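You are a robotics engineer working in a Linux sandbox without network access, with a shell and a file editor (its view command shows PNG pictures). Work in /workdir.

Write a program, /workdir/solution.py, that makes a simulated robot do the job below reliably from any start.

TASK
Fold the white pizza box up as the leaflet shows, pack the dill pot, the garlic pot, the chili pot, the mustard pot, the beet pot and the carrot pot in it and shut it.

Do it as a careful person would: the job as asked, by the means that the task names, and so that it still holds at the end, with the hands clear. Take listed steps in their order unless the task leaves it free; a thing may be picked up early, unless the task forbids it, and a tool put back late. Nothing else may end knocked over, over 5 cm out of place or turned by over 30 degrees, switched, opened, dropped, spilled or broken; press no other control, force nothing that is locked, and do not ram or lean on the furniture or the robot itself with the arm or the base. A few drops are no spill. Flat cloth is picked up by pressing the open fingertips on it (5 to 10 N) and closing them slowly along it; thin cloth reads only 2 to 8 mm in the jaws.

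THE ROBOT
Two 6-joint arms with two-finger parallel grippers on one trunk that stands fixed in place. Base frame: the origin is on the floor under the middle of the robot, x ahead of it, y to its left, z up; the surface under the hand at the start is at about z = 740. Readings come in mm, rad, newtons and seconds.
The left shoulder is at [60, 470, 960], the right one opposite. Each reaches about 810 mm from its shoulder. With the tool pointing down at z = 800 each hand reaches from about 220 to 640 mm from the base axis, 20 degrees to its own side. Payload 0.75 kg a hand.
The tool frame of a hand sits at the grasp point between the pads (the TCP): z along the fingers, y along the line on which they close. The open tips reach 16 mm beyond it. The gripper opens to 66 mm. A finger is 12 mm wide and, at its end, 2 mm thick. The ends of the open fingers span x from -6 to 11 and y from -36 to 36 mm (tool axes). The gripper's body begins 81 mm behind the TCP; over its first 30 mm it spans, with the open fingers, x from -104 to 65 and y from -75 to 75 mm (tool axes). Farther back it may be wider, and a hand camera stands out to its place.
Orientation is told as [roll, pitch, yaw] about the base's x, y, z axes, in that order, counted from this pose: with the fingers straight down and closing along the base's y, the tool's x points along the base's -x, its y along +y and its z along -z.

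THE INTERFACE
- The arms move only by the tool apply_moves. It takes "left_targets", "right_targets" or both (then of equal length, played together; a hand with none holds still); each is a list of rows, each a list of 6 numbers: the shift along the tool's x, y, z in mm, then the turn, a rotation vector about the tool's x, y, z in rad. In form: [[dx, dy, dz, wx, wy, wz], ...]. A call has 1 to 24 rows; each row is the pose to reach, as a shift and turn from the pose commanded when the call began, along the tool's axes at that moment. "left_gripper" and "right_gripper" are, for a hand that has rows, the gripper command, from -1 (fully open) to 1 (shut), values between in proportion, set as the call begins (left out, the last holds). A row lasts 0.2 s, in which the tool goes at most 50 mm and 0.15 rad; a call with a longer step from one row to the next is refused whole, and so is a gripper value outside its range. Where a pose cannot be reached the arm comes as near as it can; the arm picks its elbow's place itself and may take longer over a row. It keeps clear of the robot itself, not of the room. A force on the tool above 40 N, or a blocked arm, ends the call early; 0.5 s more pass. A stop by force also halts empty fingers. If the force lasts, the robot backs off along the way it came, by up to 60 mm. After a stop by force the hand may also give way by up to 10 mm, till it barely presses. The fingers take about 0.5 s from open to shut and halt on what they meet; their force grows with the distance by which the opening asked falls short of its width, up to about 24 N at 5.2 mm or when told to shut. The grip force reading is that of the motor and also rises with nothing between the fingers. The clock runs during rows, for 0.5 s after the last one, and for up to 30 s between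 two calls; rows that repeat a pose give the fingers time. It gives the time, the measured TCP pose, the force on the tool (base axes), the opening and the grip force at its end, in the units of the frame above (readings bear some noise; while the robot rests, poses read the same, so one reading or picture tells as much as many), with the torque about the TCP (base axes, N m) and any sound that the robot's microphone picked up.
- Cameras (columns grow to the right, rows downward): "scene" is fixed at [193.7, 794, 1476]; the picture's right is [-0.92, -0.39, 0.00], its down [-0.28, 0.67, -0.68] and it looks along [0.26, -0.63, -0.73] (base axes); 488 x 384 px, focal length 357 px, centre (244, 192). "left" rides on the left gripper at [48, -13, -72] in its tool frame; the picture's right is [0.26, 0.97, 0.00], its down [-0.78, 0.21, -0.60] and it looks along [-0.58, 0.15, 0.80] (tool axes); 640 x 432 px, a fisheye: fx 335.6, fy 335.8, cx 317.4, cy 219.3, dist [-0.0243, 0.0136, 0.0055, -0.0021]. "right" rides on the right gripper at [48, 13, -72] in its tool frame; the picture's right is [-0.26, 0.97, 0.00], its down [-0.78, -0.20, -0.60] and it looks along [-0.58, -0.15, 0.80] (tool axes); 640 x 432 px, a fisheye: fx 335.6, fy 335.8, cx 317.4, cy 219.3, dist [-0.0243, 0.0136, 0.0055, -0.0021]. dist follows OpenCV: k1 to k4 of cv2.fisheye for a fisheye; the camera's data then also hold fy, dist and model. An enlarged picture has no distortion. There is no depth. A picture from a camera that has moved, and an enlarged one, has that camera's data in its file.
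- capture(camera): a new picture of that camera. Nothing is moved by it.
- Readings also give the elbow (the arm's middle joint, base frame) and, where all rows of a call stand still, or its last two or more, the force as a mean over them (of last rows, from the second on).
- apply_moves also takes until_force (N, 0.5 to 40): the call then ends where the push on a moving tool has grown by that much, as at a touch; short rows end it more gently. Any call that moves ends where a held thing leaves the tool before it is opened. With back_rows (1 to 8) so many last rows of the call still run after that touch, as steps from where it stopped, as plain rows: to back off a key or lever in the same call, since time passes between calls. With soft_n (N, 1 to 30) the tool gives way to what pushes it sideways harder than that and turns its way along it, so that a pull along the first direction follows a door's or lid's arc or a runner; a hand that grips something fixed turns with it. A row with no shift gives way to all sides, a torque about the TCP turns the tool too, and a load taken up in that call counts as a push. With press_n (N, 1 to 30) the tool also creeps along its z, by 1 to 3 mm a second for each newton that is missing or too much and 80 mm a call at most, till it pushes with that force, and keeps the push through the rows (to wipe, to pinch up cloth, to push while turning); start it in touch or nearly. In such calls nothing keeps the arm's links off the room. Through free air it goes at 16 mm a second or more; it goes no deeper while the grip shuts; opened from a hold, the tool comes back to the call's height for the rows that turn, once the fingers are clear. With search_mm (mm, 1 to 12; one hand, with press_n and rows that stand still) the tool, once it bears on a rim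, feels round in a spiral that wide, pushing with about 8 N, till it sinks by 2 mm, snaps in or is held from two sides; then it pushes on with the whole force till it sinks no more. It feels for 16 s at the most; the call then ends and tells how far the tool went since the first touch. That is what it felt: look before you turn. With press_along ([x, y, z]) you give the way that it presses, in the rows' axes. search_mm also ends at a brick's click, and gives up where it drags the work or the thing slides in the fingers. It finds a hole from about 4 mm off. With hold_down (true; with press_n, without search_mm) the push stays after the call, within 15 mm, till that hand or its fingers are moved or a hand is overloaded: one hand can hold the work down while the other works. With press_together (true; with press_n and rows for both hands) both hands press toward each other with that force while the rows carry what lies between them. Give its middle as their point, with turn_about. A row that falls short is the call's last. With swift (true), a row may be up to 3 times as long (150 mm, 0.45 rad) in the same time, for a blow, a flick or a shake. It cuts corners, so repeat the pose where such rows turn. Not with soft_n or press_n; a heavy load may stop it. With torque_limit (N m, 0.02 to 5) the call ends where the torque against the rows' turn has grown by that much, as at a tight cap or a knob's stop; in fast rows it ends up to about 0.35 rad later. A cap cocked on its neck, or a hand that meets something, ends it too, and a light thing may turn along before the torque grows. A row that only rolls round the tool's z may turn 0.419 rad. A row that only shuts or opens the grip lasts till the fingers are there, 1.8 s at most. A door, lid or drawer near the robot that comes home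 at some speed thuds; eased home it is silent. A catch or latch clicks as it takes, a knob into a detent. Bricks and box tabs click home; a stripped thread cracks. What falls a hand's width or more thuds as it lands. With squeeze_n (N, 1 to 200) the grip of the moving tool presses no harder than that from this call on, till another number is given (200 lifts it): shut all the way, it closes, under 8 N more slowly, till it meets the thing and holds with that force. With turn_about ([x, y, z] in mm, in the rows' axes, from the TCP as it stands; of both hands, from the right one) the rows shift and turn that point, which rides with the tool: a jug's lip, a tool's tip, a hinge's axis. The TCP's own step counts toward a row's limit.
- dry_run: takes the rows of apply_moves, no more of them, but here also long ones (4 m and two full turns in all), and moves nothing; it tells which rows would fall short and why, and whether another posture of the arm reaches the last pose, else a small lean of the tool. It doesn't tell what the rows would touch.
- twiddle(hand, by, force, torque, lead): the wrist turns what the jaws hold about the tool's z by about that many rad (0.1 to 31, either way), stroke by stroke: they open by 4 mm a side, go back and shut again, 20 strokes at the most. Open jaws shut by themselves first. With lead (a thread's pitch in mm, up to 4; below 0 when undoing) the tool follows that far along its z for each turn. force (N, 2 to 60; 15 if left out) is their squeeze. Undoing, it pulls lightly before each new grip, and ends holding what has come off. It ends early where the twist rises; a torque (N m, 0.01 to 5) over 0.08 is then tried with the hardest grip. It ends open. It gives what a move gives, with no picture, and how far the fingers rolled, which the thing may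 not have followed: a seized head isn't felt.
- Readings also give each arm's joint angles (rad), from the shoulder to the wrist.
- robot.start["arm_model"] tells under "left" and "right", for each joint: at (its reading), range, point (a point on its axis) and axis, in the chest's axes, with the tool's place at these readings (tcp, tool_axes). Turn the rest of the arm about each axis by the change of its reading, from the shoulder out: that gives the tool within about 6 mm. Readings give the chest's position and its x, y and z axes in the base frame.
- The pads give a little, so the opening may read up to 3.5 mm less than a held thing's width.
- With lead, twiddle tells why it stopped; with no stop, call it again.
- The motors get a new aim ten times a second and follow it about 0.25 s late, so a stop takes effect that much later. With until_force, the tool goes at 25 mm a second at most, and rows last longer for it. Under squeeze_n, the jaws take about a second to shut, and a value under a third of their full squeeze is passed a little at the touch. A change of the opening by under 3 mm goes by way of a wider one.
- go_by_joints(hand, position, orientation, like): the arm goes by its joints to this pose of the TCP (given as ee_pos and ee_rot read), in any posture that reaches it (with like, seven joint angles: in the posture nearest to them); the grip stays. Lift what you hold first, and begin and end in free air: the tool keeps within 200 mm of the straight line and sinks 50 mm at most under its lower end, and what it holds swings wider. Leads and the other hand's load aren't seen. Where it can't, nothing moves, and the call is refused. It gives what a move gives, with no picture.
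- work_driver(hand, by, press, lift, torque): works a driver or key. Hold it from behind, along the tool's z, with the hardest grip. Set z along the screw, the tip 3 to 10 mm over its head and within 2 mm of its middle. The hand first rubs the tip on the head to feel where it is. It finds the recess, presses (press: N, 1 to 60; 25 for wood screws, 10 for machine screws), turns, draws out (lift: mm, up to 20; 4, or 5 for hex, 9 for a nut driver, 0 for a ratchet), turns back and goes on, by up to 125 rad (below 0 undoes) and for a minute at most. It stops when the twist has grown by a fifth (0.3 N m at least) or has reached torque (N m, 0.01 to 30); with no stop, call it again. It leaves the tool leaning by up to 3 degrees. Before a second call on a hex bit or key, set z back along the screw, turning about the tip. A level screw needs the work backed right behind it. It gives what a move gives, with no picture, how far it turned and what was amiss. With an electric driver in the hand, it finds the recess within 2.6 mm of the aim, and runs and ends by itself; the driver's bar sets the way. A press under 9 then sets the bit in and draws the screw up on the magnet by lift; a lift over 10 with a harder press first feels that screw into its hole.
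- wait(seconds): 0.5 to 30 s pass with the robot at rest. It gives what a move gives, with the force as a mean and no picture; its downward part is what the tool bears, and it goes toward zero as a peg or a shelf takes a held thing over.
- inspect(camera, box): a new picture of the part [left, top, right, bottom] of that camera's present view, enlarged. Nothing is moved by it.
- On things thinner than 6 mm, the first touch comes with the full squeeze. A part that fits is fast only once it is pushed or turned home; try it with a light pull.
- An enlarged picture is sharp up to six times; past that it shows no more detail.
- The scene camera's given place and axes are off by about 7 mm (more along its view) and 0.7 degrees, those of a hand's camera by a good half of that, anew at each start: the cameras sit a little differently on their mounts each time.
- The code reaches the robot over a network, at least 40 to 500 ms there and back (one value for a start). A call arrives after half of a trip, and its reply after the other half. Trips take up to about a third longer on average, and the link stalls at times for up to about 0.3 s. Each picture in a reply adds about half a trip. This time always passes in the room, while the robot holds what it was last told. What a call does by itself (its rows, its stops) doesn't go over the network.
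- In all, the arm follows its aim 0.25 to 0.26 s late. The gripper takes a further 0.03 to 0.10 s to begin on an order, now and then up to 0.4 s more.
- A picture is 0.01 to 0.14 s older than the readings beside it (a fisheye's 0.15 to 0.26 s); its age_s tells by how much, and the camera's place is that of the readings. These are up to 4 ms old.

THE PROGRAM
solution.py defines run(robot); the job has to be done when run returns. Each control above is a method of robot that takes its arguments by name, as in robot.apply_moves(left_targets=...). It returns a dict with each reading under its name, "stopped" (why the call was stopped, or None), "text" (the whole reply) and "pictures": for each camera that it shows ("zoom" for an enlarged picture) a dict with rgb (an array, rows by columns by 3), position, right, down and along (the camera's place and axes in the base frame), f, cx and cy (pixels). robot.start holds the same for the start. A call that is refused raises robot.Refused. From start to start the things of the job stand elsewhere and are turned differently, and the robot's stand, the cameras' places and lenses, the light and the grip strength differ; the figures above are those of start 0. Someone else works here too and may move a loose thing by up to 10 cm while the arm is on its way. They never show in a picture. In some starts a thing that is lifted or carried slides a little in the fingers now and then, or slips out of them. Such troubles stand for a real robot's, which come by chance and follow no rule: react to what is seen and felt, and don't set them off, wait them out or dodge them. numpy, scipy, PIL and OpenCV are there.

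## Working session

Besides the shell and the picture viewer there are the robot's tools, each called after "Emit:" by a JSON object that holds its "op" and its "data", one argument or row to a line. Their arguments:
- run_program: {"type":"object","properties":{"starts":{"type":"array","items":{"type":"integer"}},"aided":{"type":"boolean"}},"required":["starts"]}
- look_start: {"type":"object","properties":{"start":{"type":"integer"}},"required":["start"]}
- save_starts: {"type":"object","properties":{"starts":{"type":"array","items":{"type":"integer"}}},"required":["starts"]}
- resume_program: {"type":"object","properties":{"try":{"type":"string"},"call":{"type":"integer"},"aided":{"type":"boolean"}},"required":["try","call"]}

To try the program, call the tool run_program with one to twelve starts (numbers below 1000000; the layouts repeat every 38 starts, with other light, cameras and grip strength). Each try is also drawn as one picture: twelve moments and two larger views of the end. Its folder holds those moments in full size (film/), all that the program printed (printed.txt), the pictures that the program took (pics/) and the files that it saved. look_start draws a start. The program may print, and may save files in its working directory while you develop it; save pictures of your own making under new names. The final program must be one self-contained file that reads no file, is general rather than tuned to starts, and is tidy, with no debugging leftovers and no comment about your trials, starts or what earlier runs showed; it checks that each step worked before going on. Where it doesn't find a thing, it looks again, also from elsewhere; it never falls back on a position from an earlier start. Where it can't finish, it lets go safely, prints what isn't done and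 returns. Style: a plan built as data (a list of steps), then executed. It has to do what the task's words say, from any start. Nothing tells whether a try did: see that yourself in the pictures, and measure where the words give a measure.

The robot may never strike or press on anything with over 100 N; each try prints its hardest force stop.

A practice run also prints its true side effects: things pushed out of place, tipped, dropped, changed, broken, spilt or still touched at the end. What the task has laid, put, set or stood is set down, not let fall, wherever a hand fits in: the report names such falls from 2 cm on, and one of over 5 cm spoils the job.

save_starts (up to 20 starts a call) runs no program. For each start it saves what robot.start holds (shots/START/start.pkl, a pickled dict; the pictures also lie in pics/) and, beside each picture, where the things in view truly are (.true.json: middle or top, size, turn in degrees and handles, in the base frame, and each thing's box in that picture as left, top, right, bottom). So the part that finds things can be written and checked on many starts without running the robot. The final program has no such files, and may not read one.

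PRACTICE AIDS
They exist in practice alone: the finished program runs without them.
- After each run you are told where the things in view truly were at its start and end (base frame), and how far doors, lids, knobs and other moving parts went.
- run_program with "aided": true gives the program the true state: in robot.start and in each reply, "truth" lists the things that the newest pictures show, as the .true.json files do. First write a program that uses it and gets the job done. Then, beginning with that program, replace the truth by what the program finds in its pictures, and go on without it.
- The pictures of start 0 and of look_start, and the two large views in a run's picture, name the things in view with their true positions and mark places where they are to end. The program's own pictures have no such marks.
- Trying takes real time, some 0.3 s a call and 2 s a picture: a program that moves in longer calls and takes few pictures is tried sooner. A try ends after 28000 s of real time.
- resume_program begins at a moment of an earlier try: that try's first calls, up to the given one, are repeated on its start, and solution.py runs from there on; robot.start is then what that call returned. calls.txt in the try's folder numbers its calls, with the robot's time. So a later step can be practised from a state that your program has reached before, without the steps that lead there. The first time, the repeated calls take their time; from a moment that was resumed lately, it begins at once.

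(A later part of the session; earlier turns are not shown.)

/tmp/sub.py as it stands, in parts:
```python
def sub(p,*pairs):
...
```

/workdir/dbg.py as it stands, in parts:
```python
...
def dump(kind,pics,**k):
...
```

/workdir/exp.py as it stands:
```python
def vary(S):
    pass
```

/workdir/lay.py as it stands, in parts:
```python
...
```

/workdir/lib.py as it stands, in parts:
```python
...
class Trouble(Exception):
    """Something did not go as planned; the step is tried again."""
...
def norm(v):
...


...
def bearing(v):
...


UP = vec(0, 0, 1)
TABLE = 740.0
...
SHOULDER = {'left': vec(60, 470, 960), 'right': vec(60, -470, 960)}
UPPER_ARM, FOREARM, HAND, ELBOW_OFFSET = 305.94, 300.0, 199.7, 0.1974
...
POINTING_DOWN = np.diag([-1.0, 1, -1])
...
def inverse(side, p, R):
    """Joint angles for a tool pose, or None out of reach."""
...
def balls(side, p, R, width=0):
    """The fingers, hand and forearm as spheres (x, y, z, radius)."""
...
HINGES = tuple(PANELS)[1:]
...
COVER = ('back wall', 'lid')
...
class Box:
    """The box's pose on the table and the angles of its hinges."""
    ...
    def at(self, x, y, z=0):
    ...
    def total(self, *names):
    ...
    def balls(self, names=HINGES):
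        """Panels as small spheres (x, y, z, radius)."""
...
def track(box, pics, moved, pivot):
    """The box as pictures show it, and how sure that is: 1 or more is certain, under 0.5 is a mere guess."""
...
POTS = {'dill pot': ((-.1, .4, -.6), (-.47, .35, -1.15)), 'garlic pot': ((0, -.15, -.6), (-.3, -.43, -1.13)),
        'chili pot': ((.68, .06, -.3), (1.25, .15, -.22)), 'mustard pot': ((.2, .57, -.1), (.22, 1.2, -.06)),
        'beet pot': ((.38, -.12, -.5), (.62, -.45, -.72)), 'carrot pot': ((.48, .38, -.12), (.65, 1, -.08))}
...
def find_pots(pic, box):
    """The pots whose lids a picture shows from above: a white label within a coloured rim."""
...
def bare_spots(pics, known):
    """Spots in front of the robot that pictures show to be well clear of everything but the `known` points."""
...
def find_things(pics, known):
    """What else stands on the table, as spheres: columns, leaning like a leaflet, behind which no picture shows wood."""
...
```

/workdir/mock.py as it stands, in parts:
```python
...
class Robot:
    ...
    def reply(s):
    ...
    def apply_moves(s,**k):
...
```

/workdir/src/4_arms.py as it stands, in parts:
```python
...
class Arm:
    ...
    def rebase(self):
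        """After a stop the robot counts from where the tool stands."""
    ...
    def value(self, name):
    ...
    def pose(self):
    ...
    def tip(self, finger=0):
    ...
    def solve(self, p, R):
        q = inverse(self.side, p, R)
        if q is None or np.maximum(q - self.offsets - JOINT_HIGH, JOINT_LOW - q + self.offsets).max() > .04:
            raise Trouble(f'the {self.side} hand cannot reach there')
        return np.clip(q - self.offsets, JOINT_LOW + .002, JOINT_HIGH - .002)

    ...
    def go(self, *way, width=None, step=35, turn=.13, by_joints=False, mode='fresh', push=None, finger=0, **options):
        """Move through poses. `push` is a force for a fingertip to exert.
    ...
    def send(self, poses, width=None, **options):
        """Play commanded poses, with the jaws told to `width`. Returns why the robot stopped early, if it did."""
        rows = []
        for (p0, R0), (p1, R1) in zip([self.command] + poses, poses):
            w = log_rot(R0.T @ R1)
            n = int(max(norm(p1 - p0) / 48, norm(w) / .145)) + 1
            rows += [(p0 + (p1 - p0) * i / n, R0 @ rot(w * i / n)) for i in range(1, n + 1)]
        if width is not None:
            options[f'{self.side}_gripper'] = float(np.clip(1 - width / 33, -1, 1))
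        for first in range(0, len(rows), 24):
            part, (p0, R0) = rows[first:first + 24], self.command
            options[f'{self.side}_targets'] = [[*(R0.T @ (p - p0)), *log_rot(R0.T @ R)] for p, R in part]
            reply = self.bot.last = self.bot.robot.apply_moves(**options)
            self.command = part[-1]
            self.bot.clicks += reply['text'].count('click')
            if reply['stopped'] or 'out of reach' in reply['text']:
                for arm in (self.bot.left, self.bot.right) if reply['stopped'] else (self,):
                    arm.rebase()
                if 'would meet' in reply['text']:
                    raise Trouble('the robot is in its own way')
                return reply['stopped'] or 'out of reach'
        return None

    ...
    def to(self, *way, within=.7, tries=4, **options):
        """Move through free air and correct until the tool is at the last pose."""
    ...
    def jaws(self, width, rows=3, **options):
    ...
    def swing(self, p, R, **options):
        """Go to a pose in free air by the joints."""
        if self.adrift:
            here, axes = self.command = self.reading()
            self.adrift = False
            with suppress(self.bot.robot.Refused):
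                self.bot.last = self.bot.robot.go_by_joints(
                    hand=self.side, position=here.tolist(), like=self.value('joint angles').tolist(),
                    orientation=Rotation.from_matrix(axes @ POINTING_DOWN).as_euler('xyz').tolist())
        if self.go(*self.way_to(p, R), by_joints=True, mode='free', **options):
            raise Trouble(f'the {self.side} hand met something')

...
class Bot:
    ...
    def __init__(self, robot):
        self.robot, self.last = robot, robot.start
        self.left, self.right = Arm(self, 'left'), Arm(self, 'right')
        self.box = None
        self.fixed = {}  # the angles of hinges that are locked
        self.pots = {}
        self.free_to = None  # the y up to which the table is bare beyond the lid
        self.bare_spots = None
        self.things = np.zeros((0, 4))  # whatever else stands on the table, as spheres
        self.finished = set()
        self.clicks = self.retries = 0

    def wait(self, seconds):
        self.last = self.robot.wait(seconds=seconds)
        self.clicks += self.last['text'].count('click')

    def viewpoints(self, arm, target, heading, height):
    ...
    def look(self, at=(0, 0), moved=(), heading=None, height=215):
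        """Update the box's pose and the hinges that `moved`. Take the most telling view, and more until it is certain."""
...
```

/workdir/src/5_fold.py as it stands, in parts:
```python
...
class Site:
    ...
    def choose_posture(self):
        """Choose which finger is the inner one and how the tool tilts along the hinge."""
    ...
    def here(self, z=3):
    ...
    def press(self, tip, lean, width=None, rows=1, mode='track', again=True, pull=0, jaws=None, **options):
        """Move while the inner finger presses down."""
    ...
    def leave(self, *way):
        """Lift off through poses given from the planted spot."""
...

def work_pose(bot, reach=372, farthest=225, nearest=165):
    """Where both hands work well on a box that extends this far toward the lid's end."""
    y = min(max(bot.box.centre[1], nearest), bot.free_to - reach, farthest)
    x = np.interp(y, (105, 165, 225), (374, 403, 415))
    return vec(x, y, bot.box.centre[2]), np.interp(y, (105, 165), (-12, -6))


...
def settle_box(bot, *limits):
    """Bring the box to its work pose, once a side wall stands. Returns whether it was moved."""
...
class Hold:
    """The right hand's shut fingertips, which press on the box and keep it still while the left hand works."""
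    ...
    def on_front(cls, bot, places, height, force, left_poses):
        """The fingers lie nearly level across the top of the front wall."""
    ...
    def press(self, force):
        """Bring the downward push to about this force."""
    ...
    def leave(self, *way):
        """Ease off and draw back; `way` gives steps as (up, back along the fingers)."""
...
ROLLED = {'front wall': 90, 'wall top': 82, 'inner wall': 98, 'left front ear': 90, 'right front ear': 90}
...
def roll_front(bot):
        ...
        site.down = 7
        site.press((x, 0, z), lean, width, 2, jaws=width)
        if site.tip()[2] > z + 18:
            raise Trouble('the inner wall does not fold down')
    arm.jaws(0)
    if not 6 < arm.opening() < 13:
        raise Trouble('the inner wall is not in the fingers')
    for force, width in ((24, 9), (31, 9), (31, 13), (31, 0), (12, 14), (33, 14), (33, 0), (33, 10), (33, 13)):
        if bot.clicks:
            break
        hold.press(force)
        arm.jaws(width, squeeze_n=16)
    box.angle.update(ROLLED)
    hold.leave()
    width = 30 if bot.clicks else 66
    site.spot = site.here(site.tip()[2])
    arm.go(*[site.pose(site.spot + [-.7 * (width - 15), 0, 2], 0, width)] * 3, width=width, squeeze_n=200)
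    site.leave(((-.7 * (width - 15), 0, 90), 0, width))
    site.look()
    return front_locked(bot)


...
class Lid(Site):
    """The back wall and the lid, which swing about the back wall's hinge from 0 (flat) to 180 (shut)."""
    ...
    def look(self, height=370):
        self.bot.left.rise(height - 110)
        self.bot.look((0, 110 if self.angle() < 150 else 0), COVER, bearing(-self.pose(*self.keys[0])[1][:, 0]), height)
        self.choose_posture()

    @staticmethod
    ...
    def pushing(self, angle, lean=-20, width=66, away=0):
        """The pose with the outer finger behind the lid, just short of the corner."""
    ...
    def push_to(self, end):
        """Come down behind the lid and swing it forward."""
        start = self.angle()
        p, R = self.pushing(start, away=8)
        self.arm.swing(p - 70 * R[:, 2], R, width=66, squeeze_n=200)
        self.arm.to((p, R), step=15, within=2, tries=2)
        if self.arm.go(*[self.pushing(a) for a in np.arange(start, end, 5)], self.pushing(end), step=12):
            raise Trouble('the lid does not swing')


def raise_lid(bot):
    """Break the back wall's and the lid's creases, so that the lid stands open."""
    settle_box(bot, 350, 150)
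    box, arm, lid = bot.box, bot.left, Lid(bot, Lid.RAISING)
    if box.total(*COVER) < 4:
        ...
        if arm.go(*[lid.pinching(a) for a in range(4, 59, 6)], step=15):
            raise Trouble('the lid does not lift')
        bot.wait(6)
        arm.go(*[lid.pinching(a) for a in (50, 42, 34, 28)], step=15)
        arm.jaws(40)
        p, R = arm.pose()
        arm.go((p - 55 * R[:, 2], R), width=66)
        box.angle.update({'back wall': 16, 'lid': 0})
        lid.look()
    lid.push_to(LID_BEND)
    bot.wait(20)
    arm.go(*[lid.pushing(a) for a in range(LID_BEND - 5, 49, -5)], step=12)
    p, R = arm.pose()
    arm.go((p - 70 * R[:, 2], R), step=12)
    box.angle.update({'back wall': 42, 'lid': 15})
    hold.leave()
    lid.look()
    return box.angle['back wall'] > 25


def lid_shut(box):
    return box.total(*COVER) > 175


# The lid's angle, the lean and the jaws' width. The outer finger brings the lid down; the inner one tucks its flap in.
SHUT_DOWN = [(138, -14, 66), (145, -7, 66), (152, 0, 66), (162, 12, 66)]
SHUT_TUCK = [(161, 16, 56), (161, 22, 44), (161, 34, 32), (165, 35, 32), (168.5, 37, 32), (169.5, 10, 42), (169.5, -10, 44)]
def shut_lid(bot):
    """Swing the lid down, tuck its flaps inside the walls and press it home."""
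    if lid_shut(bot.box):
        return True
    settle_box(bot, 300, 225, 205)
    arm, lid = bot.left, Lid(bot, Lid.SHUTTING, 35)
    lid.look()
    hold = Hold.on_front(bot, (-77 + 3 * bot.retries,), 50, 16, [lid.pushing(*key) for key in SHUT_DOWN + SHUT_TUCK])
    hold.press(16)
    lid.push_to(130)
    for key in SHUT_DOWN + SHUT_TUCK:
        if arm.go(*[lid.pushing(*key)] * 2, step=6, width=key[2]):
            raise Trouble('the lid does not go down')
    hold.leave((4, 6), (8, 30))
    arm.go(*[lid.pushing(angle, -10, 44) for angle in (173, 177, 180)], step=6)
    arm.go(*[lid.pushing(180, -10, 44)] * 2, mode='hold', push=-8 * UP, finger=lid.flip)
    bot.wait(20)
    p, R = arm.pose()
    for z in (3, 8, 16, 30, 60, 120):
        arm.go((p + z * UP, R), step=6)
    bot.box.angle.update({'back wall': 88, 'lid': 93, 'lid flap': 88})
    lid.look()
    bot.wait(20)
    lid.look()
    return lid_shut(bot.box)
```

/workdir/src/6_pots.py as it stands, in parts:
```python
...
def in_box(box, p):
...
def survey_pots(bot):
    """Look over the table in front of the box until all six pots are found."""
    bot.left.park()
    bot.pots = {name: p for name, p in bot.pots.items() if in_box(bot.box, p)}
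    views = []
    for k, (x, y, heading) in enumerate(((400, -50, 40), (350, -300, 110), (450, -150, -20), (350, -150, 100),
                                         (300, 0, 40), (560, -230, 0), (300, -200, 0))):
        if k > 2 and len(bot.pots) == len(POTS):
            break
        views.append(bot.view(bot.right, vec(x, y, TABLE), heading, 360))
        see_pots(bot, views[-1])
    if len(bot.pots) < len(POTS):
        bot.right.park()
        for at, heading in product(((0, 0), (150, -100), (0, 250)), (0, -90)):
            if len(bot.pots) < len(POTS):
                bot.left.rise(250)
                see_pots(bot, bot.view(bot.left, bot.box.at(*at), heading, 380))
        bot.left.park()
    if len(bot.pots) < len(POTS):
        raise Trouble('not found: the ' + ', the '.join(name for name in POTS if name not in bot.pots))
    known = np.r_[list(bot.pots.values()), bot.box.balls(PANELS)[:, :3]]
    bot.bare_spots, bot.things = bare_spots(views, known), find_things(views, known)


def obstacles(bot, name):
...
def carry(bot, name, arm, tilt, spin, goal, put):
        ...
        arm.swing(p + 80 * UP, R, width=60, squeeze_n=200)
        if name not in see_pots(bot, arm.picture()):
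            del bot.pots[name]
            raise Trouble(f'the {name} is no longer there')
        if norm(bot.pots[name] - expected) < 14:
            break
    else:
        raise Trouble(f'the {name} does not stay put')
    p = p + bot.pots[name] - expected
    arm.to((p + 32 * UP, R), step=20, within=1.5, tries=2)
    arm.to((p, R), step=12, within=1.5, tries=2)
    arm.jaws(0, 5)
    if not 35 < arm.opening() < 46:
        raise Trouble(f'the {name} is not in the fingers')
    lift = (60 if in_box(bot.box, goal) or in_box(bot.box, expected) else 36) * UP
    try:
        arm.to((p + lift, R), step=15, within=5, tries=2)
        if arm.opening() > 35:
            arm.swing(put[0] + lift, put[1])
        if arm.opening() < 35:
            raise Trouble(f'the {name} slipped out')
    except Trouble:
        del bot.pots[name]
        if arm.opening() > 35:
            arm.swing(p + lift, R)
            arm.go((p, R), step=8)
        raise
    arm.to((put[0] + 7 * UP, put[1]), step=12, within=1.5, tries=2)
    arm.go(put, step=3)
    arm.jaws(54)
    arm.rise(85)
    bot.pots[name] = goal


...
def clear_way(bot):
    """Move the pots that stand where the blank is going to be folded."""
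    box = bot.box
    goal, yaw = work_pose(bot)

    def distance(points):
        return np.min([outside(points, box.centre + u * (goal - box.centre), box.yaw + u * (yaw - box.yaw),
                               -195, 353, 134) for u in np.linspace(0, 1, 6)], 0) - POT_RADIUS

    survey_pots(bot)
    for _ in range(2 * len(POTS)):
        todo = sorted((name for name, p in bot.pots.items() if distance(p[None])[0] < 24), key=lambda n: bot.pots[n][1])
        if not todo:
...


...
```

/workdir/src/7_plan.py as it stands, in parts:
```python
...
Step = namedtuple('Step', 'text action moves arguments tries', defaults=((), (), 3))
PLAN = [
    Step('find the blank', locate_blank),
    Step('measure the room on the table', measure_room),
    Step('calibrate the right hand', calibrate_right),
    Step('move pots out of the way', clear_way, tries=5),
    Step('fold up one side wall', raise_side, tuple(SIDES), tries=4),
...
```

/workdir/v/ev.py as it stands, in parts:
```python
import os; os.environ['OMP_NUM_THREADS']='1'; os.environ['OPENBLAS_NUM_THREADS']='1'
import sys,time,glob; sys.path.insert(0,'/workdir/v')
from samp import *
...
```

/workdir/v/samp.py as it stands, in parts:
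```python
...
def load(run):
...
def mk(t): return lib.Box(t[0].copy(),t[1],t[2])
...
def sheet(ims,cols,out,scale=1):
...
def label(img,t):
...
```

```bash
cd /workdir; cp -r src src_059; cat /tmp/sub.py; cat > /tmp/e.py <<'E'
import sys; sys.path.insert(0,'/tmp')
from sub import sub
sub('src/4_arms.py',
("""        q = inverse(self.side, p, R)
        if q is None or np.maximum""","""        inward = SHOULDER[self.side] - p + HAND * R[:, 2]
        q = inverse(self.side, p + inward * np.clip(1 - (UPPER_ARM + FOREARM - 1.5) / norm(inward), 0, .01), R)
        if q is None or np.maximum"""),
("""            reply = self.bot.last = self.bot.robot.apply_moves(**options)
            self.command = part[-1]
            self.bot.clicks += reply['text'].count('click')
            if reply['stopped'] or 'out of reach' in reply['text']:
                for arm in (self.bot.left, self.bot.right) if reply['stopped'] else (self,):
                    arm.rebase()
                if 'would meet' in reply['text']:""","""            reply = self.bot.note(self.bot.robot.apply_moves(**options))
            self.command = part[-1]
            if reply['stopped'] or 'out of reach' in reply['text']:
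                self.rebase()
                if 'would meet' in reply['text']:"""),
("""                self.bot.last = self.bot.robot.go_by_joints(
                    hand=self.side, position=here.tolist(), like=self.value('joint angles').tolist(),
                    orientation=Rotation.from_matrix(axes @ POINTING_DOWN).as_euler('xyz').tolist())""",
"""                self.bot.note(self.bot.robot.go_by_joints(
                    hand=self.side, position=here.tolist(), like=self.value('joint angles').tolist(),
                    orientation=Rotation.from_matrix(axes @ POINTING_DOWN).as_euler('xyz').tolist()))"""),
("""    def wait(self, seconds):
        self.last = self.robot.wait(seconds=seconds)
        self.clicks += self.last['text'].count('click')
""","""    def note(self, reply):
        self.last = reply
        self.clicks += reply['text'].count('click')
        if reply['stopped']:
            self.left.rebase()
            self.right.rebase()
        return reply

    def wait(self, seconds):
        self.note(self.robot.wait(seconds=seconds))
"""),
("""        self.bare_spots = None
""","""        self.clear_from = 165  # the least y of the box at which the pots leave room to fold its front
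        self.bare_spots = None
"""))
sub('src/5_fold.py',
("def work_pose(bot, reach=372, farthest=225, nearest=165):","def work_pose(bot, reach=372, farthest=225, nearest=None):"),
("max(bot.box.centre[1], nearest)","max(bot.box.centre[1], nearest or bot.clear_from)"),
("""    box.angle.update(ROLLED)
    hold.leave()
""","""    if bot.clicks:
        arm.jaws(14)
        hold.press(32)
        bot.wait(8)
    box.angle.update(ROLLED)
    hold.leave()
"""),
("""        self.bot.look((0, 110 if self.angle() < 150 else 0), COVER, bearing(-self.pose(*self.keys[0])[1][:, 0]), height)
        self.choose_posture()
""","""        heading = bearing(-self.pose(*self.keys[0])[1][:, 0])
        pic = self.bot.look((0, 110 if self.angle() < 150 else 0), COVER, heading, height)
        self.choose_posture()
        return pic

    def is_shut(self):
        \"\"\"Look at the lid. While a pot shows, it has sprung open, whatever its outline suggests.\"\"\"
        pic = self.look()
        if self.angle() > 150 and any(in_box(self.box, p) for p in find_pots(pic, self.box).values()):
            self.box.angle.update({'back wall': 46, 'lid': 46, 'lid flap': 74})
            self.look()
            return False
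        return self.box.total(*COVER) > 175
"""),
("""        start = self.angle()
""","""        start = min(self.angle(), 85)
"""),
("""            raise Trouble('the lid does not swing')
""","""            raise Trouble('the lid does not swing')

    def push_through(self, keys):
        for angle, lean, width in keys:
            if self.arm.go(*[self.pushing(angle, lean, width)] * 2, step=6, width=width):
                raise Trouble('the lid does not go down')
"""),
("""def lid_shut(box):
    return box.total(*COVER) > 175


""",""),
("""    if lid_shut(bot.box):
        return True
    settle_box(bot, 300, 225, 205)
    arm, lid = bot.left, Lid(bot, Lid.SHUTTING, 35)
    lid.look()
    hold = Hold.on_front(bot, (-77 + 3 * bot.retries,), 50, 16, [lid.pushing(*key) for key in SHUT_DOWN + SHUT_TUCK])
    hold.press(16)
    lid.push_to(130)
    for key in SHUT_DOWN + SHUT_TUCK:
        if arm.go(*[lid.pushing(*key)] * 2, step=6, width=key[2]):
            raise Trouble('the lid does not go down')
    hold.leave((4, 6), (8, 30))
    arm.go(*[lid.pushing(angle, -10, 44) for angle in (173, 177, 180)], step=6)
""","""    arm, lid, hold = bot.left, Lid(bot, Lid.SHUTTING, 35), None
    if lid.is_shut():
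        return True
    if lid.angle() < 140:  # else the lid is already in the way of the right hand
        if settle_box(bot, 300, 225, 205):
            lid.look()
        hold = Hold.on_front(bot, (-77 + 3 * bot.retries,), 50, 16, [lid.pushing(*key) for key in SHUT_DOWN + SHUT_TUCK])
        hold.press(16)
    lid.push_to(130)
    lid.push_through(SHUT_DOWN + SHUT_TUCK)
    if hold:
        hold.leave((4, 6), (8, 30))
    for _ in range(3):
        arm.go(lid.pushing(173, -10, 44), step=6)
        if arm.tip(lid.flip)[2] < lid.origin[2] + 75:
            break
        lid.push_through(SHUT_DOWN[-1:] + SHUT_TUCK)
    else:
        raise Trouble('the lid flap does not go inside the front wall')
    arm.go(*[lid.pushing(angle, -10, 44) for angle in (177, 180)], step=6)
"""),
("""    lid.look()
    bot.wait(20)
    lid.look()
    return lid_shut(bot.box)""","""    if not lid.is_shut():
        return False
    bot.wait(20)
    return lid.is_shut()"""))
sub('src/6_pots.py',
("""    p = p + bot.pots[name] - expected
    arm.to((p + 32 * UP, R), step=20, within=1.5, tries=2)
    arm.to((p, R), step=12, within=1.5, tries=2)
""","""    p = p + bot.pots[name] - expected
    arm.to((p + 32 * UP, R), step=20, within=2.5, tries=2)
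    arm.to((p, R), step=12, within=4, tries=2)
"""),
("""    lift = (60 if in_box(bot.box, goal) or in_box(bot.box, expected) else 36) * UP
""","""    higher = (arm.pose()[0] - p) * UP
    p, put = p + higher, (put[0] + higher, put[1])
    lift = (62 if in_box(bot.box, goal) or in_box(bot.box, expected) else 44) * UP
"""),
("""    arm.to((put[0] + 7 * UP, put[1]), step=12, within=1.5, tries=2)
    arm.go(put, step=3)
""","""    arm.to((put[0] + 8 * UP, put[1]), step=12, within=2, tries=2)
    arm.go((put[0] - UP, put[1]), step=3)
"""),
("-195, 353, 134)","-205, 353, 134)"),
("""    goal, yaw = work_pose(bot)

""","""    goal, yaw = work_pose(bot)
    bot.clear_from = goal[1]

"""),
("""    bot.bare_spots, bot.things = bare_spots(views, known), find_things(views, known)
""","""    spots, bot.things = bare_spots(views, known), find_things(views, known)
    bot.bare_spots = spots[spots[:, 0] > min(370, *(p[0] for p in bot.pots.values()))]  # well clear of the table's edge
"""))
E
python /tmp/e.py; grep -n "clear_from" src/*.py; cat mock.py | head -80
```

```text
def sub(p,*pairs):
    p='/workdir/'+p; s=open(p).read()
    for a,b in pairs:
        assert s.count(a)==1,(p,a,s.count(a))
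        s=s.replace(a,b)
    open(p,'w').write(s)
src/4_arms.py:268:        self.clear_from = 165  # the least y of the box at which the pots leave room to fold its front
src/5_fold.py:231:    y = min(max(bot.box.centre[1], nearest or bot.clear_from), bot.free_to - reach, farthest)
src/6_pots.py:147:    bot.clear_from = goal[1]
"""kinematic dry run of the whole plan: finds python errors, reach problems and pot plans"""
import sys,pickle,time,traceback; import numpy as np
import lib as L
from lib import *
from lay import load
class Refused(Exception): pass
def frames():
    f=sys._getframe(); o={}
    while f: o.setdefault(f.f_code.co_name,f); f=f.f_back
    return o
class Robot:
    Refused=Refused
    def __init__(s,S):
        st=pickle.load(open(f'shots/{S}/start.pkl','rb')); s.n=0; s.rows=0; s.w={'left':66,'right':66}; s.log=[]
        s.P={h:(np.array(st[h+'_ee_pos']),Rotation.from_euler('xyz',st[h+'_ee_rot']).as_matrix()@POINTING_DOWN) for h in s.w}
        s.start=s.reply(); s.mingap=999
    def capture(s,camera): return {'pictures':{'scene':SCENE}}
    def reply(s):
        r=dict(stopped=None,text=''); F=frames()
        for h,(p,R) in s.P.items():
            q=inverse(h,p,R)
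            if q is None: q=s.q[h]
            s.q=getattr(s,'q',{}); s.q[h]=q
            r.update({h+'_ee_pos':p,h+'_ee_rot':Rotation.from_matrix(R@POINTING_DOWN).as_euler('xyz'),h+'_joint angles':np.insert(q,2,0),h+'_opening':max(s.w[h],41 if 'carry' in F else 8 if 'roll_front' in F and 'move_box' not in F else 3),h+'_gripper_force':14,h+'_contact_force':[0,0,15]})
        return r
    def apply_moves(s,**k):
        s.n+=1
        for h in s.w:
            if h+'_targets' in k:
                p,R=s.P[h]; T=np.array(k[h+'_targets']); s.rows+=len(T); assert len(T)<=24 and norm(np.diff(np.r_[[[0,0,0]],T[:,:3]],axis=0)).max()<50
                for t in T[::2]:
                    s.P[h]=(p+R@t[:3],R@rot(t[3:]))
                    if all(inverse(a,*s.P[a]) is not None for a in s.w):
                        g=gap(*[balls(a,*s.P[a]) for a in s.w])
                        if g<s.mingap: s.mingap=g; s.where=[n for n in frames() if n in dir(L)][:2]
                s.P[h]=(p+R@T[-1,:3],R@rot(T[-1,3:]))
                if h+'_gripper' in k: s.w[h]=(1-k[h+'_gripper'])*33
        return s.reply()
    def wait(s,seconds): s.rows+=5*seconds; return s.reply()
st0=pickle.load(open('shots/0/start.pkl','rb')); SCENE=st0['pictures']['scene']; LENS=Picture(st0['pictures']['left'])
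def one(S):
    T=load(S); robot=Robot(S); pots={n:vec(*T[n]['centre'][:2],740) for n in POTS}; carries=[]
    L.find_blank=lambda pics:Box(vec(*T['box']['centre'][:2],740),T['box']['yaw'])
    def pic(arm): arm.jaws(None,1); arm.lag_up*=0; arm.lag_down*=0; robot.pics=getattr(robot,'pics',0)+1; arm.lens=LENS; return arm.foresee(*arm.pose())
    Arm.picture=pic; Arm.calibrate=lambda s,v,b,m:len(v)>=4 or print('  few views',s.side,len(v)); Arm.learn=lambda s:None
    L.free_run=lambda p,b:{31:478,13:535,1:540,25:545,35:550,34:535,14:545,11:545}.get(S,700); L.bare_spots=lambda v,k:np.array(list(product(range(345,556,15),range(-205,120,15),[TABLE])))
    L.find_things=lambda v,k:np.array([(600+.3*z,y,740+z,8) for z in range(0,300,20) for y in range(-100,330,14)],float); L.find_pots=lambda p,b:dict(pots); L.STIFFNESS=STIFFNESS*1e3
    def track(box,pics,moved,pivot): step(box,moved); return box,2
    def step(box,moved):
        F=frames(); a=box.angle; last=robot.__dict__.setdefault('seen',{}); step=F['attempt'].f_locals['step'].text; k=last[step]=last.get(step,0)+('move_box' not in F and 'drag_blank' not in F)
        if 'move_box' in F or 'drag_blank' in F or k<2: return True
        if 'stand_flap' in F and a[moved[-1]]>60 and F['stand_flap'].f_lineno<F['stand_flap'].f_code.co_firstlineno+14: return True
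        if 'stand_flap' in F: n=moved[-1]; a[n]=a[n]+28 if 'lift_flap' in F else 66 if a[n]<60 else 90
        elif 'fold_ear' in F: n=moved[0]; a[n]=45 if a[n]<30 else 70 if a[n]<60 else 89; a[n.split()[0]+' side']=78
        elif 'raise_front' in F: a['front wall']+=25; a['inner wall']=68
        elif 'straighten_sides' in F: a[moved[0]]=86 if len(moved)==1 else a[moved[0]]
        elif 'roll_front' in F and 'hold' in F['roll_front'].f_locals: a.update({'front wall':90,'wall top':90,'inner wall':90}); F['roll_front'].f_locals['bot'].clicks=2
        elif 'shut_lid' in F: a['back wall']=a['lid']=90
        return True
    L.track=track
    def carry(bot,name,arm,tilt,spin,goal,put):
        CARRY(bot,name,arm,tilt,spin,goal,put); pots[name]=goal; carries.append(f"{arm.side[0]}{tilt}{'>' if in_box(bot.box,goal) else ''}")
    L.carry=carry; t=time.time()
    try: L.run(robot)
    except Exception: traceback.print_exc()
    print(S,'calls',robot.n,'pics',robot.pics,'sim %.0f'%(robot.rows*.2+robot.n*.8),'gap %.0f'%robot.mingap,robot.where,' '.join(carries),'%.0fs'%(time.time()-t))
CARRY=L.carry
for S in map(int,sys.argv[1:] or range(38)): one(S)
```

```bash
cd /workdir; cat > /tmp/e.py <<'E'
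import sys; sys.path.insert(0,'/tmp')
from sub import sub
sub('src/6_pots.py',("    bot.clear_from = goal[1]\n","    bot.clear_from = max(bot.clear_from, goal[1])\n"))
sub('mock.py',("elif 'shut_lid' in F: a[","elif 'shut_lid' in F and 'p' in F['shut_lid'].f_locals: a["),("L.find_pots=lambda p,b:dict(pots)","L.find_pots=lambda p,b:dict(pots) if b.total(*COVER)<150 else {}"))
E
python /tmp/e.py; python build.py exp.py; cat > /tmp/a.py <<'E'
import sys,glob; sys.path.insert(0,'v')
from samp import *
import lib
for run in sorted(os.path.basename(d) for d in glob.glob('runs/059_*')):
    S=[s for s in load(run) if s['kind']=='track' and s['step']=='shut the lid']
    for s in S:
        pics=[pic(run,r) for r in s['pics']]; b=mk(s['got'])
        n=sum(lib.in_box(b,p) for p in lib.find_pots(pics[-1],b).values())
        t=s['truth'][2]; out=f"{run} {len(pics)} got {b.total(*lib.COVER):.0f} true {t['back wall']+t['lid']:.0f} pots {n}"
        if b.total(*lib.COVER)>150 and n:
            b.angle.update({'back wall':46,'lid':46,'lid flap':74})
            for k in range(1,len(pics)+1):
                g,su=lib.track(b,pics[:k],lib.COVER,s['pivot']); out+=f" -> {g.total(*lib.COVER):.0f} {su:.2f} {(g.centre-s['truth'][0])[:2].round()}"
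        print(out)
E
python /tmp/a.py | awk '{k=$1; if(k!=p) printf "\n%s:", k; p=k; $1=""; printf " |%s", $0}'
```

```text
059_start42: | 1 got 58 true 58 pots 5 | 1 got 57 true 58 pots 5 | 1 got 181 true 182 pots 0 | 1 got 182 true 182 pots 0
059_start47: | 1 got 57 true 57 pots 6 | 1 got 55 true 57 pots 3 | 1 got 181 true 182 pots 0 | 1 got 182 true 182 pots 0
059_start48: | 1 got 57 true 56 pots 6 | 2 got 57 true 56 pots 6 | 1 got 55 true 56 pots 5 | 1 got 181 true 182 pots 0 | 1 got 182 true 182 pots 0
059_start52: | 1 got 58 true 58 pots 5 | 1 got 57 true 58 pots 3 | 1 got 181 true 182 pots 0 | 1 got 182 true 182 pots 0
059_start57: | 1 got 57 true 56 pots 5 | 1 got 56 true 56 pots 3 | 1 got 181 true 182 pots 0 | 1 got 182 true 182 pots 0
059_start64: | 1 got 58 true 58 pots 6 | 1 got 57 true 58 pots 6 | 1 got 181 true 182 pots 0 | 1 got 182 true 182 pots 0
059_start67: | 1 got 57 true 57 pots 6 | 1 got 57 true 57 pots 3 | 1 got 181 true 182 pots 0 | 1 got 182 true 182 pots 0
059_start70: | 1 got 57 true 57 pots 6 | 2 got 56 true 57 pots 6 | 3 got 57 true 57 pots 6 | 4 got 56 true 57 pots 6 | 1 got 56 true 57 pots 3 | 1 got 181 true 182 pots 0 | 1 got 182 true 182 pots 0
059_start73: | 1 got 57 true 57 pots 6 | 1 got 56 true 57 pots 5 | 1 got 181 true 182 pots 0 | 1 got 182 true 182 pots 0
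059_start75: | 1 got 57 true 58 pots 6 | 1 got 57 true 58 pots 3 | 1 got 167 true 167 pots 0 | 1 got 167 true 167 pots 0 | 1 got 167 true 167 pots 0 | 1 got 167 true 167 pots 0 | 1 got 92 true 92 pots 3 | 2 got 176 true 92 pots 6 -> 90 0.89 [-1. -9.] -> 92 1.82 [-3. -1.] | 1 got 175 true 92 pots 3 -> 92 0.34 [ 0. -3.] | 2 got 175 true 92 pots 6 -> 90 0.80 [-1. -9.] -> 92 1.82 [-3. -1.]
```

```bash
cd /workdir; (python mock.py $(seq 0 2 37) > /tmp/m0.txt 2>&1 &); timeout 570 python mock.py $(seq 1 2 37) > /tmp/m1.txt 2>&1; sleep 5; cat /tmp/m0.txt /tmp/m1.txt | grep -v "^The box is" | cut -c1-150
```

```text
1 calls 1124 pics 93 sim 2327 gap 19 ['roll_front', 'attempt'] r0 r0 l0> r0 l0> r0 l0> r0 l0> r0 l0> r0 l0> 25s
3 calls 1123 pics 94 sim 2302 gap 34 ['roll_front', 'attempt'] r10 r0 l10> r0 l0> r0 l0> r0 l0> r0 l0> r0 l0> 25s
Not yet done: move pots out of the way
Not yet done: move pots out of the way
Not yet done: move pots out of the way
Not yet done: move pots out of the way
Not yet done: move pots out of the way
Not done: move pots out of the way; fold up one side wall; fold up the other side wall; fold in the right front ear; fold in the left front ear; fold 
5 calls 123 pics 33 sim 350 gap 90 ['locate_blank', 'attempt'] r20 r0 r0 5s
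Not yet done: move pots out of the way
Not yet done: move pots out of the way
Not yet done: move pots out of the way
Not yet done: move pots out of the way
Not yet done: move pots out of the way
Not done: move pots out of the way; fold up one side wall; fold up the other side wall; fold in the right front ear; fold in the left front ear; fold 
7 calls 112 pics 32 sim 319 gap 119 ['calibrate_right', 'attempt'] r20 r20 5s
9 calls 1102 pics 93 sim 2267 gap 34 ['roll_front', 'attempt'] r0 l0> l10> r0 l0> r36 l0> r0 l0> r20 l0> 24s
11 calls 1126 pics 93 sim 2339 gap 19 ['roll_front', 'attempt'] r0 r0 l0> r0 l0> r0 l0> r44 l0> r0 l0> r0 l0> 25s
13 calls 1121 pics 93 sim 2319 gap 19 ['roll_front', 'attempt'] r10 r0 l0> r0 l0> r0 l0> r0 l0> r0 l0> r0 l0> 25s
15 calls 1123 pics 94 sim 2304 gap 34 ['roll_front', 'attempt'] r0 r20 l10> r0 l0> r10 l0> r0 l0> r0 l0> r0 l0> 24s
17 calls 1124 pics 94 sim 2329 gap 19 ['roll_front', 'attempt'] r0 r0 l0> r0 l0> r0 l0> r0 l0> r28 l0> r0 l0> 25s
Not yet done: move pots out of the way
Not yet done: move pots out of the way
Not yet done: move pots out of the way
19 calls 1148 pics 106 sim 2396 gap 34 ['roll_front', 'attempt'] r0 r10 l36 l0> l0> l10> r0 l0> r44 l0> r0 l0> 26s
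Not yet done: move pots out of the way
Not yet done: move pots out of the way
Not yet done: move pots out of the way
Not yet done: move pots out of the way
21 calls 1218 pics 114 sim 2560 gap 34 ['roll_front', 'attempt'] r20 r10 r20 r20 l44 l0> r0 l0> r0 l0> r0 l0> r10 l0> r0 l0> 30s
Trouble (pack the six pots): no pot can be brought to the box
Trouble (pack the six pots): no pot can be brought to the box
Trouble (pack the six pots): no pot can be brought to the box
Trouble (pack the six pots): no pot can be brought to the box
23 calls 1171 pics 109 sim 2467 gap 19 ['roll_front', 'attempt'] r0 r0 l0> r0 l0> r0 l0> r0 l0> r28 l0> r44 l0> 28s
  few views right 3
25 calls 1125 pics 92 sim 2340 gap 19 ['roll_front', 'attempt'] r0 r0 l0> r0 l0> r0 l0> r0 l0> r0 l0> r36 l0> 25s
27 calls 1145 pics 96 sim 2358 gap 19 ['roll_front', 'attempt'] r0 r0 r0 r0 l0> r0 l0> r0 l0> r0 l0> r0 l0> r28 l0> 26s
29 calls 1103 pics 93 sim 2265 gap 34 ['roll_front', 'attempt'] r20 l10> l10> r0 l0> r0 l0> r0 l0> r36 l0> 24s
31 calls 1151 pics 96 sim 2394 gap 18 ['shut_lid', 'attempt'] r0 r0 l0> r0 l0> r0 l0> r28 l0> r0 l0> r28 l0> 26s
33 calls 1128 pics 95 sim 2326 gap 34 ['roll_front', 'attempt'] r0 l28 l10> r0 l0> r0 l0> r10 l0> r0 l0> r10 l0> 26s
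35 calls 1134 pics 95 sim 2354 gap 19 ['roll_front', 'attempt'] r0 r0 r0 l0> r0 l0> r0 l0> r0 l0> r10 l0> r10 l0> 27s
37 calls 1120 pics 94 sim 2286 gap 34 ['roll_front', 'attempt'] r0 r0 l36 l0> l10> r0 l0> r0 l0> r0 l0> r0 l0> 25s
```

```bash
cd /workdir; cat /tmp/m0.txt | grep -v "^The box is" | cut -c1-150 | uniq -c; cat lay.py | head -20
```

```text
import json,glob,numpy as np
def load(s):
    T={}
    for f in sorted(glob.glob(f'/workdir/shots/{s}/pics/*.true.json')+glob.glob(f'/workdir/shots/{s}/*.true.json')):
        d=json.load(open(f)); d=d if isinstance(d,list) else d.get('things',d)
        for t in d: T[t['name'].replace('white pizza box','').strip() or 'box']=t
    return T
if __name__=='__main__':
    from core import *
    for s in range(38):
        T=load(s); b=T['box']; c=np.array(b['centre']); Q=Rz(b['yaw'])
        P=[np.array(t['centre']) for k,t in T.items() if k.endswith(' pot') and t['size'][0]==42]
        dL=[np.hypot(*(p-SH['left'])[:2]) for p in P]; dR=[np.hypot(*(p-SH['right'])[:2]) for p in P]
        print(s,c[:2],b['yaw'],'far %.0f'%max(np.minimum(dL,dR)),' '.join('(%.0f,%.0f)'%tuple((Q.T@(p-c))[:2]) for p in sorted(P,key=lambda p:-(Q.T@(p-c))[1])[:4]),'gap %.0f'%min(np.linalg.norm(p-q) for p in P for q in P if p is not q))
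```

```bash
cd /workdir; pgrep -fa mock; sleep 20; cat /tmp/m0.txt | grep -v "^The box is" | cut -c1-150 | uniq -c; cat > /tmp/a.py <<'E'
import numpy as np
from lay import load
import lib
for s in range(38):
    T=load(s); b=T['box']
    print(s,np.round(b['centre'][:2]).astype(int),round(b['yaw']),' '.join('(%d,%d)'%tuple(T[n]['centre'][:2]) for n in sorted(lib.POTS,key=lambda n:-T[n]['centre'][1])))
E
PYTHONPATH=. python /tmp/a.py
```

```text
      1 0 calls 1144 pics 97 sim 2338 gap 34 ['roll_front', 'attempt'] r0 r20 r0 r0 l0> r0 l0> r0 l0> r0 l0> r0 l0> r0 l0> 26s
      1 2 calls 1126 pics 95 sim 2322 gap 34 ['roll_front', 'attempt'] r28 r0 l0> r0 l0> r0 l0> r0 l0> r0 l0> r28 l0> 25s
      1 4 calls 1124 pics 94 sim 2330 gap 19 ['roll_front', 'attempt'] r0 r0 l0> r0 l0> r0 l0> r0 l0> r20 l0> r10 l0> 24s
      1 6 calls 1140 pics 96 sim 2349 gap 34 ['roll_front', 'attempt'] r0 r0 r20 l10> r0 l0> r0 l0> r0 l0> r10 l0> r0 l0> 25s
      1 8 calls 1122 pics 93 sim 2315 gap 19 ['roll_front', 'attempt'] r0 r0 l10> r0 l0> r0 l0> r0 l0> r0 l0> r10 l0> 24s
      1 10 calls 1128 pics 94 sim 2331 gap 35 ['roll_front', 'attempt'] r0 r0 l0> r0 l0> r0 l0> r0 l0> r0 l0> r0 l0> 25s
      1 12 calls 1112 pics 93 sim 2277 gap 34 ['roll_front', 'attempt'] r10 r28 l0> l10> r0 l0> r0 l0> r10 l0> r0 l0> 24s
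      5 Not yet done: move pots out of the way
      1 Not done: move pots out of the way; fold up one side wall; fold up the other side wall; fold in the right front ear; fold in the left front ear; fold 
      1 14 calls 106 pics 31 sim 322 gap 193 ['locate_blank', 'attempt'] r0 6s
      1 16 calls 1110 pics 94 sim 2275 gap 34 ['roll_front', 'attempt'] r0 r28 l10> l10> r10 l0> r0 l0> r0 l0> r0 l0> 25s
      1 18 calls 1123 pics 94 sim 2320 gap 19 ['roll_front', 'attempt'] r0 r0 l0> r0 l0> r0 l0> r36 l0> r0 l0> r10 l0> 24s
      1 20 calls 1118 pics 93 sim 2308 gap 34 ['roll_front', 'attempt'] l0 l0> r0 l0> r28 l0> r0 l0> r0 l0> r0 l0> 25s
      1 22 calls 1132 pics 95 sim 2339 gap 19 ['roll_front', 'attempt'] r0 r0 r0 l0> r0 l0> r0 l0> r0 l0> r0 l0> r0 l0> 26s
      1 24 calls 1111 pics 91 sim 2307 gap 20 ['roll_front', 'attempt'] r20 r0 l0> r0 l0> r0 l0> r0 l0> r0 l0> r0 l0> 25s
      2 Trouble (pack the six pots): no pot can be brought to the box
      1 26 calls 1157 pics 103 sim 2407 gap 19 ['roll_front', 'attempt'] r0 r0 r0 l0> r0 l0> r0 l0> r0 l0> r0 l0> r44 l0> 27s
      1 Trouble (pack the six pots): no pot can be brought to the box
      1 28 calls 1159 pics 100 sim 2417 gap 34 ['roll_front', 'attempt'] l20 r20 r0 l0> r0 l0> r0 l0> r0 l0> r0 l0> r44 l0> 27s
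      1 30 calls 1125 pics 95 sim 2318 gap 34 ['roll_front', 'attempt'] r0 r0 l0> r0 l0> r10 l0> r0 l0> r0 l0> r20 l0> 26s
      1 32 calls 1128 pics 95 sim 2326 gap 35 ['roll_front', 'attempt'] r0 r0 l0> r0 l0> r0 l0> r20 l0> r0 l0> r10 l0> 26s
      1 34 calls 1103 pics 92 sim 2283 gap 19 ['roll_front', 'attempt'] l10> r0 l0> r10 l0> r0 l0> r0 l0> r0 l0> 25s
      2 Trouble (pack the six pots): no pot can be brought to the box
      1 36 calls 1142 pics 101 sim 2383 gap 34 ['roll_front', 'attempt'] l20 l0> r0 l0> r0 l0> r10 l0> r0 l0> r44 l0> 27sTraceback (most recent call last):
  File "/tmp/a.py", line 3, in <module>
    import lib
  File "/workdir/lib.py", line 11, in <module>
    import cv2
ModuleNotFoundError: No module named 'cv2'
```

```bash
cd /workdir; cat > v/things.py <<'E'
import sys,glob; sys.path.insert(0,'/workdir/v')
from samp import *
import lib
out={}
for run in sorted((os.path.basename(os.path.dirname(d)) for d in glob.glob('/workdir/runs/*/samples.pkl')),reverse=True):
    L=int(run.split('start')[1])%38
    if L in out: continue
    try:
        S=[s for s in load(run) if s['kind']=='pots' and s['pics'][0][1]=='right']
        ss=[S[0]]
        for s in S[1:]:
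            if s['pics'][0][0]-ss[-1]['pics'][0][0]<6 and s['pics'][0][2][2]>1020: ss.append(s)
            else: break
        views=[pic(run,s['pics'][0]) for s in ss]; box=mk(ss[0]['box']); pots={}
        for v in views: pots.update(lib.find_pots(v,box))
        known=np.r_[list(pots.values()),box.balls(lib.PANELS)[:,:3]]
        out[L]=dict(run=run,pots=pots,spots=lib.bare_spots(views,known),things=lib.find_things(views,known),box=ss[0]['box'])
        print(L,run,len(views),len(pots),len(out[L]['spots']),len(out[L]['things']))
    except Exception as e: print(run,'ERR',repr(e)[:60])
print('missing',[L for L in range(38) if L not in out])
pickle.dump(out,open('/workdir/v/things.pkl','wb'))
E
python v/things.py | column -c 160
```

```text
bash: column: command not found
Exception ignored on flushing sys.stdout:
BrokenPipeError: [Errno 32] Broken pipe
```

```bash
cd /workdir; python v/things.py | tr '\n' ';'
```

```text
37 059_start75 3 6 277 1348;35 059_start73 3 6 310 945;34 059_start72 3 6 316 1169;32 059_start70 3 6 310 774;29 059_start67 3 6 305 1316;26 059_start64 3 6 307 1191;19 059_start57 3 6 224 1254;14 059_start52 3 6 321 1138;10 059_start48 3 6 272 1425;9 059_start47 3 6 277 1431;7 059_start45 3 6 210 1105;4 059_start42 3 6 317 949;6 058_start6 6 5 300 1649;23 058_start23 5 6 329 995;18 058_start18 5 6 323 1705;16 058_start16 2 6 294 1362;11 058_start11 5 6 328 1521;1 058_start1 5 6 329 1340;0 058_start0 5 6 318 1499;8 055_start8 2 5 287 1040;5 055_start5 2 5 283 1309;36 055_start36 2 5 266 1366;31 055_start31 2 4 298 997;30 055_start30 2 6 293 807;3 055_start3 2 5 266 1452;28 055_start28 2 6 254 982;22 055_start22 2 6 294 1058;20 055_start20 2 5 270 1342;2 055_start2 2 5 267 1172;17 055_start17 2 5 305 1104;13 055_start13 2 5 303 1137;27 053_start27 2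 4 298 1046;12 053_start12 2 5 262 1616;33 052_start33 2 6 300 1339;25 052_start25 2 4 303 1279;24 052_start24 2 5 298 1013;21 052_start21 2 6 166 1627;15 052_start15 2 6 306 1247;missing [];
```

```bash
cd /workdir; sed -i 's|known=np.r_\[list(pots.values()),|import lay; T=lay.load(L); known=np.r_[[T[n]["centre"] for n in lib.POTS],list(pots.values()),|' v/things.py; python v/things.py >/dev/null; cat > /tmp/e.py <<'E'
import sys; sys.path.insert(0,'/tmp')
from sub import sub
sub('mock.py',("L.bare_spots=lambda v,k:np.array(list(product(range(345,556,15),range(-205,120,15),[TABLE])))","L.bare_spots=lambda v,k:TH[S]['spots']"),
("lambda v,k:np.array([(600+.3*z,y,740+z,8) for z in range(0,300,20) for y in range(-100,330,14)],float)","lambda v,k:TH[S]['things']"),
("CARRY=L.carry\n","""CARRY=L.carry; TH=pickle.load(open('v/things.pkl','rb'))
import os
if os.environ.get('FAST'):
    def skip(bot):
        b=bot.box; b.centre,b.yaw=work_pose(bot); b.centre,b.yaw=work_pose(bot,350,150); b.angle.update(dict.fromkeys(HINGES,90)); b.angle.update({'back wall':42,'lid':15}); return True
    L.PLAN=L.PLAN[:4]+[Step('skip',skip),L.PLAN[-2]]
"""))
E
python /tmp/e.py; (FAST=1 python mock.py $(seq 0 2 37) > /tmp/m0.txt 2>&1 &); FAST=1 timeout 570 python mock.py $(seq 1 2 37) > /tmp/m1.txt 2>&1; while pgrep -f mock.py >/dev/null; do sleep 2; done; cat /tmp/m0.txt /tmp/m1.txt | grep -v "^The box is" | sed -e 's/calls.*\] //' | cut -c1-100 | uniq -c
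```

```text
      1 0 r0 r20 r0 r0 l0> r0 l0> r0 l0> r0 l0> r0 l0> r0 l0> 10s
      1 2 r28 r0 l0> r0 l0> r0 l0> r10 l0> r0 l0> r28 l0> 9s
      1 4 r0 r0 l0> r0 l0> r0 l0> r0 l0> r20 l0> r10 l0> 9s
      1 6 r0 r0 r20 l10> r0 l0> r0 l0> r0 l0> r10 l0> r0 l0> 10s
      1 8 r0 r0 l10> r0 l0> r0 l0> r0 l0> r0 l0> r10 l0> 9s
      1 10 r0 r0 l0> r0 l0> r0 l0> r0 l0> r0 l0> r0 l0> 9s
      1 12 r10 r28 l0> l10> r0 l0> r0 l0> r10 l0> r0 l0> 9s
      5 Not yet done: move pots out of the way
      1 Not done: move pots out of the way; skip; pack the six pots
      1 14 r0 8s
      1 16 r0 r28 l10> l10> r10 l0> r0 l0> r0 l0> r0 l0> 9s
      1 18 r0 r0 l0> r0 l0> r0 l0> r20 l0> r0 l0> r10 l0> 11s
      1 20 l0 l0> r0 l0> r28 l0> r0 l0> r0 l0> r0 l0> 10s
      1 22 r0 r0 r0 l0> r0 l0> r0 l0> r0 l0> r0 l0> r0 l0> 9s
      1 24 r20 r0 l0> r0 l0> r0 l0> r0 l0> r0 l0> r0 l0> 9s
      1 26 r0 r0 r0 l0> r0 l0> r0 l0> r0 l0> r36 l0> r0 l0> 10s
      1 28 l20 r20 r0 l0> r0 l0> r0 l0> r0 l0> r0 l0> r28 l0> 11s
      1 30 r0 r0 l0> r0 l0> r10 l0> r0 l0> r0 l0> r20 l0> 9s
      1 32 r0 r0 l0> r0 l0> r0 l0> r20 l0> r0 l0> r10 l0> 9s
      1 34 l10> r0 l0> r10 l0> r0 l0> r0 l0> r0 l0> 9s
      1 36 l20 l0> r0 l0> r0 l0> r10 l0> r28 l0> r0 l0> 9s
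      1 1 r0 r0 l0> r0 l0> r0 l0> r0 l0> r0 l0> r0 l0> 9s
      1 3 r10 r0 l10> r0 l0> r0 l0> r0 l0> r0 l0> r0 l0> 9s
      5 Not yet done: move pots out of the way
      1 Not done: move pots out of the way; skip; pack the six pots
      1 5 r20 r0 r0 7s
      5 Not yet done: move pots out of the way
      1 Not done: move pots out of the way; skip; pack the six pots
      1 7 r20 6s
      1 9 r0 l0> l10> r0 l0> r28 l0> r0 l0> r20 l0> 8s
      1 11 r0 r0 l0> r0 l0> r0 l0> r28 l0> r0 l0> r0 l0> 10s
      1 13 r10 r0 l0> r0 l0> r0 l0> r0 l0> r0 l0> r0 l0> 9s
      1 15 r0 r20 l10> r0 l0> r10 l0> r0 l0> r0 l0> r0 l0> 9s
      1 17 r0 r0 l0> r0 l0> r0 l0> r0 l0> r28 l0> r0 l0> 9s
      1 19 r0 r10 l28 l0> l0> l10> r10 l0> r36 l0> r0 l0> 9s
      5 Not yet done: move pots out of the way
      1 Not done: move pots out of the way; skip; pack the six pots
      1 21 r20 r10 9s
      1 23 r0 r0 l0> r0 l0> r0 l0> r0 l0> r36 l0> r28 l0> 9s
      1   few views right 3
      1 25 r0 r0 l0> r0 l0> r0 l0> r0 l0> r0 l0> r36 l0> 9s
      1 27 r0 r0 r0 r0 l0> r0 l0> r0 l0> r0 l0> r0 l0> r20 l0> 10s
      1 29 r20 l10> l10> r0 l0> r0 l0> r0 l0> r20 l0> 9s
      1 31 r0 r0 l0> r0 l0> r0 l0> r20 l0> r0 l0> r28 l0> 10s
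      1 33 r0 l28 l10> r0 l0> r0 l0> r10 l0> r0 l0> r10 l0> 10s
      1 35 r0 r0 r0 l0> r0 l0> r0 l0> r0 l0> r10 l0> r10 l0> 9s
      1 37 r0 r0 l44 l0> l10> r0 l0> r0 l0> r20 l0> r0 l0> 9s
```

```bash
cd /workdir; cat > v/map.py <<'E'
import sys; sys.path.insert(0,'/workdir/v')
from samp import *
import lib,lay
from lib import *
TH=pickle.load(open('/workdir/v/things.pkl','rb')); ims=[]
for L in map(int,sys.argv[1:]):
    T=lay.load(L); t=TH[L]; im=np.full((500,800,3),40,'u1'); uv=lambda p:(int(400-p[1]),int(750-p[0]))
    for p in t['things']: cv2.circle(im,uv(p),5,(120,120,255) if p[2]<790 else (70,70,110),-1)
    for p in t['spots']: cv2.circle(im,uv(p),2,(0,200,0),-1)
    for n in POTS: cv2.circle(im,uv(T[n]['centre']),21,(255,200,0),2)
    class B: pass
    b=B(); b.box=mk(t['box']); b.clear_from=165; b.free_to={31:478,13:535,1:540,25:545,35:550,34:535,14:545,11:545}.get(L,700)
    g,y=work_pose(b)
    for bx,c in ((b.box,(255,255,255)),(Box(g,y),(255,100,100))):
        cv2.polylines(im,[np.array([uv(bx.at(x,y)) for x,y in ((134,-195),(134,353),(-134,353),(-134,-195))])],True,c,1)
    ims.append(label(im,L))
sheet(ims,2,'/tmp/a.png',.9)
E
python v/map.py 14 5 7 21 19 0
```

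```text
(no output)
```

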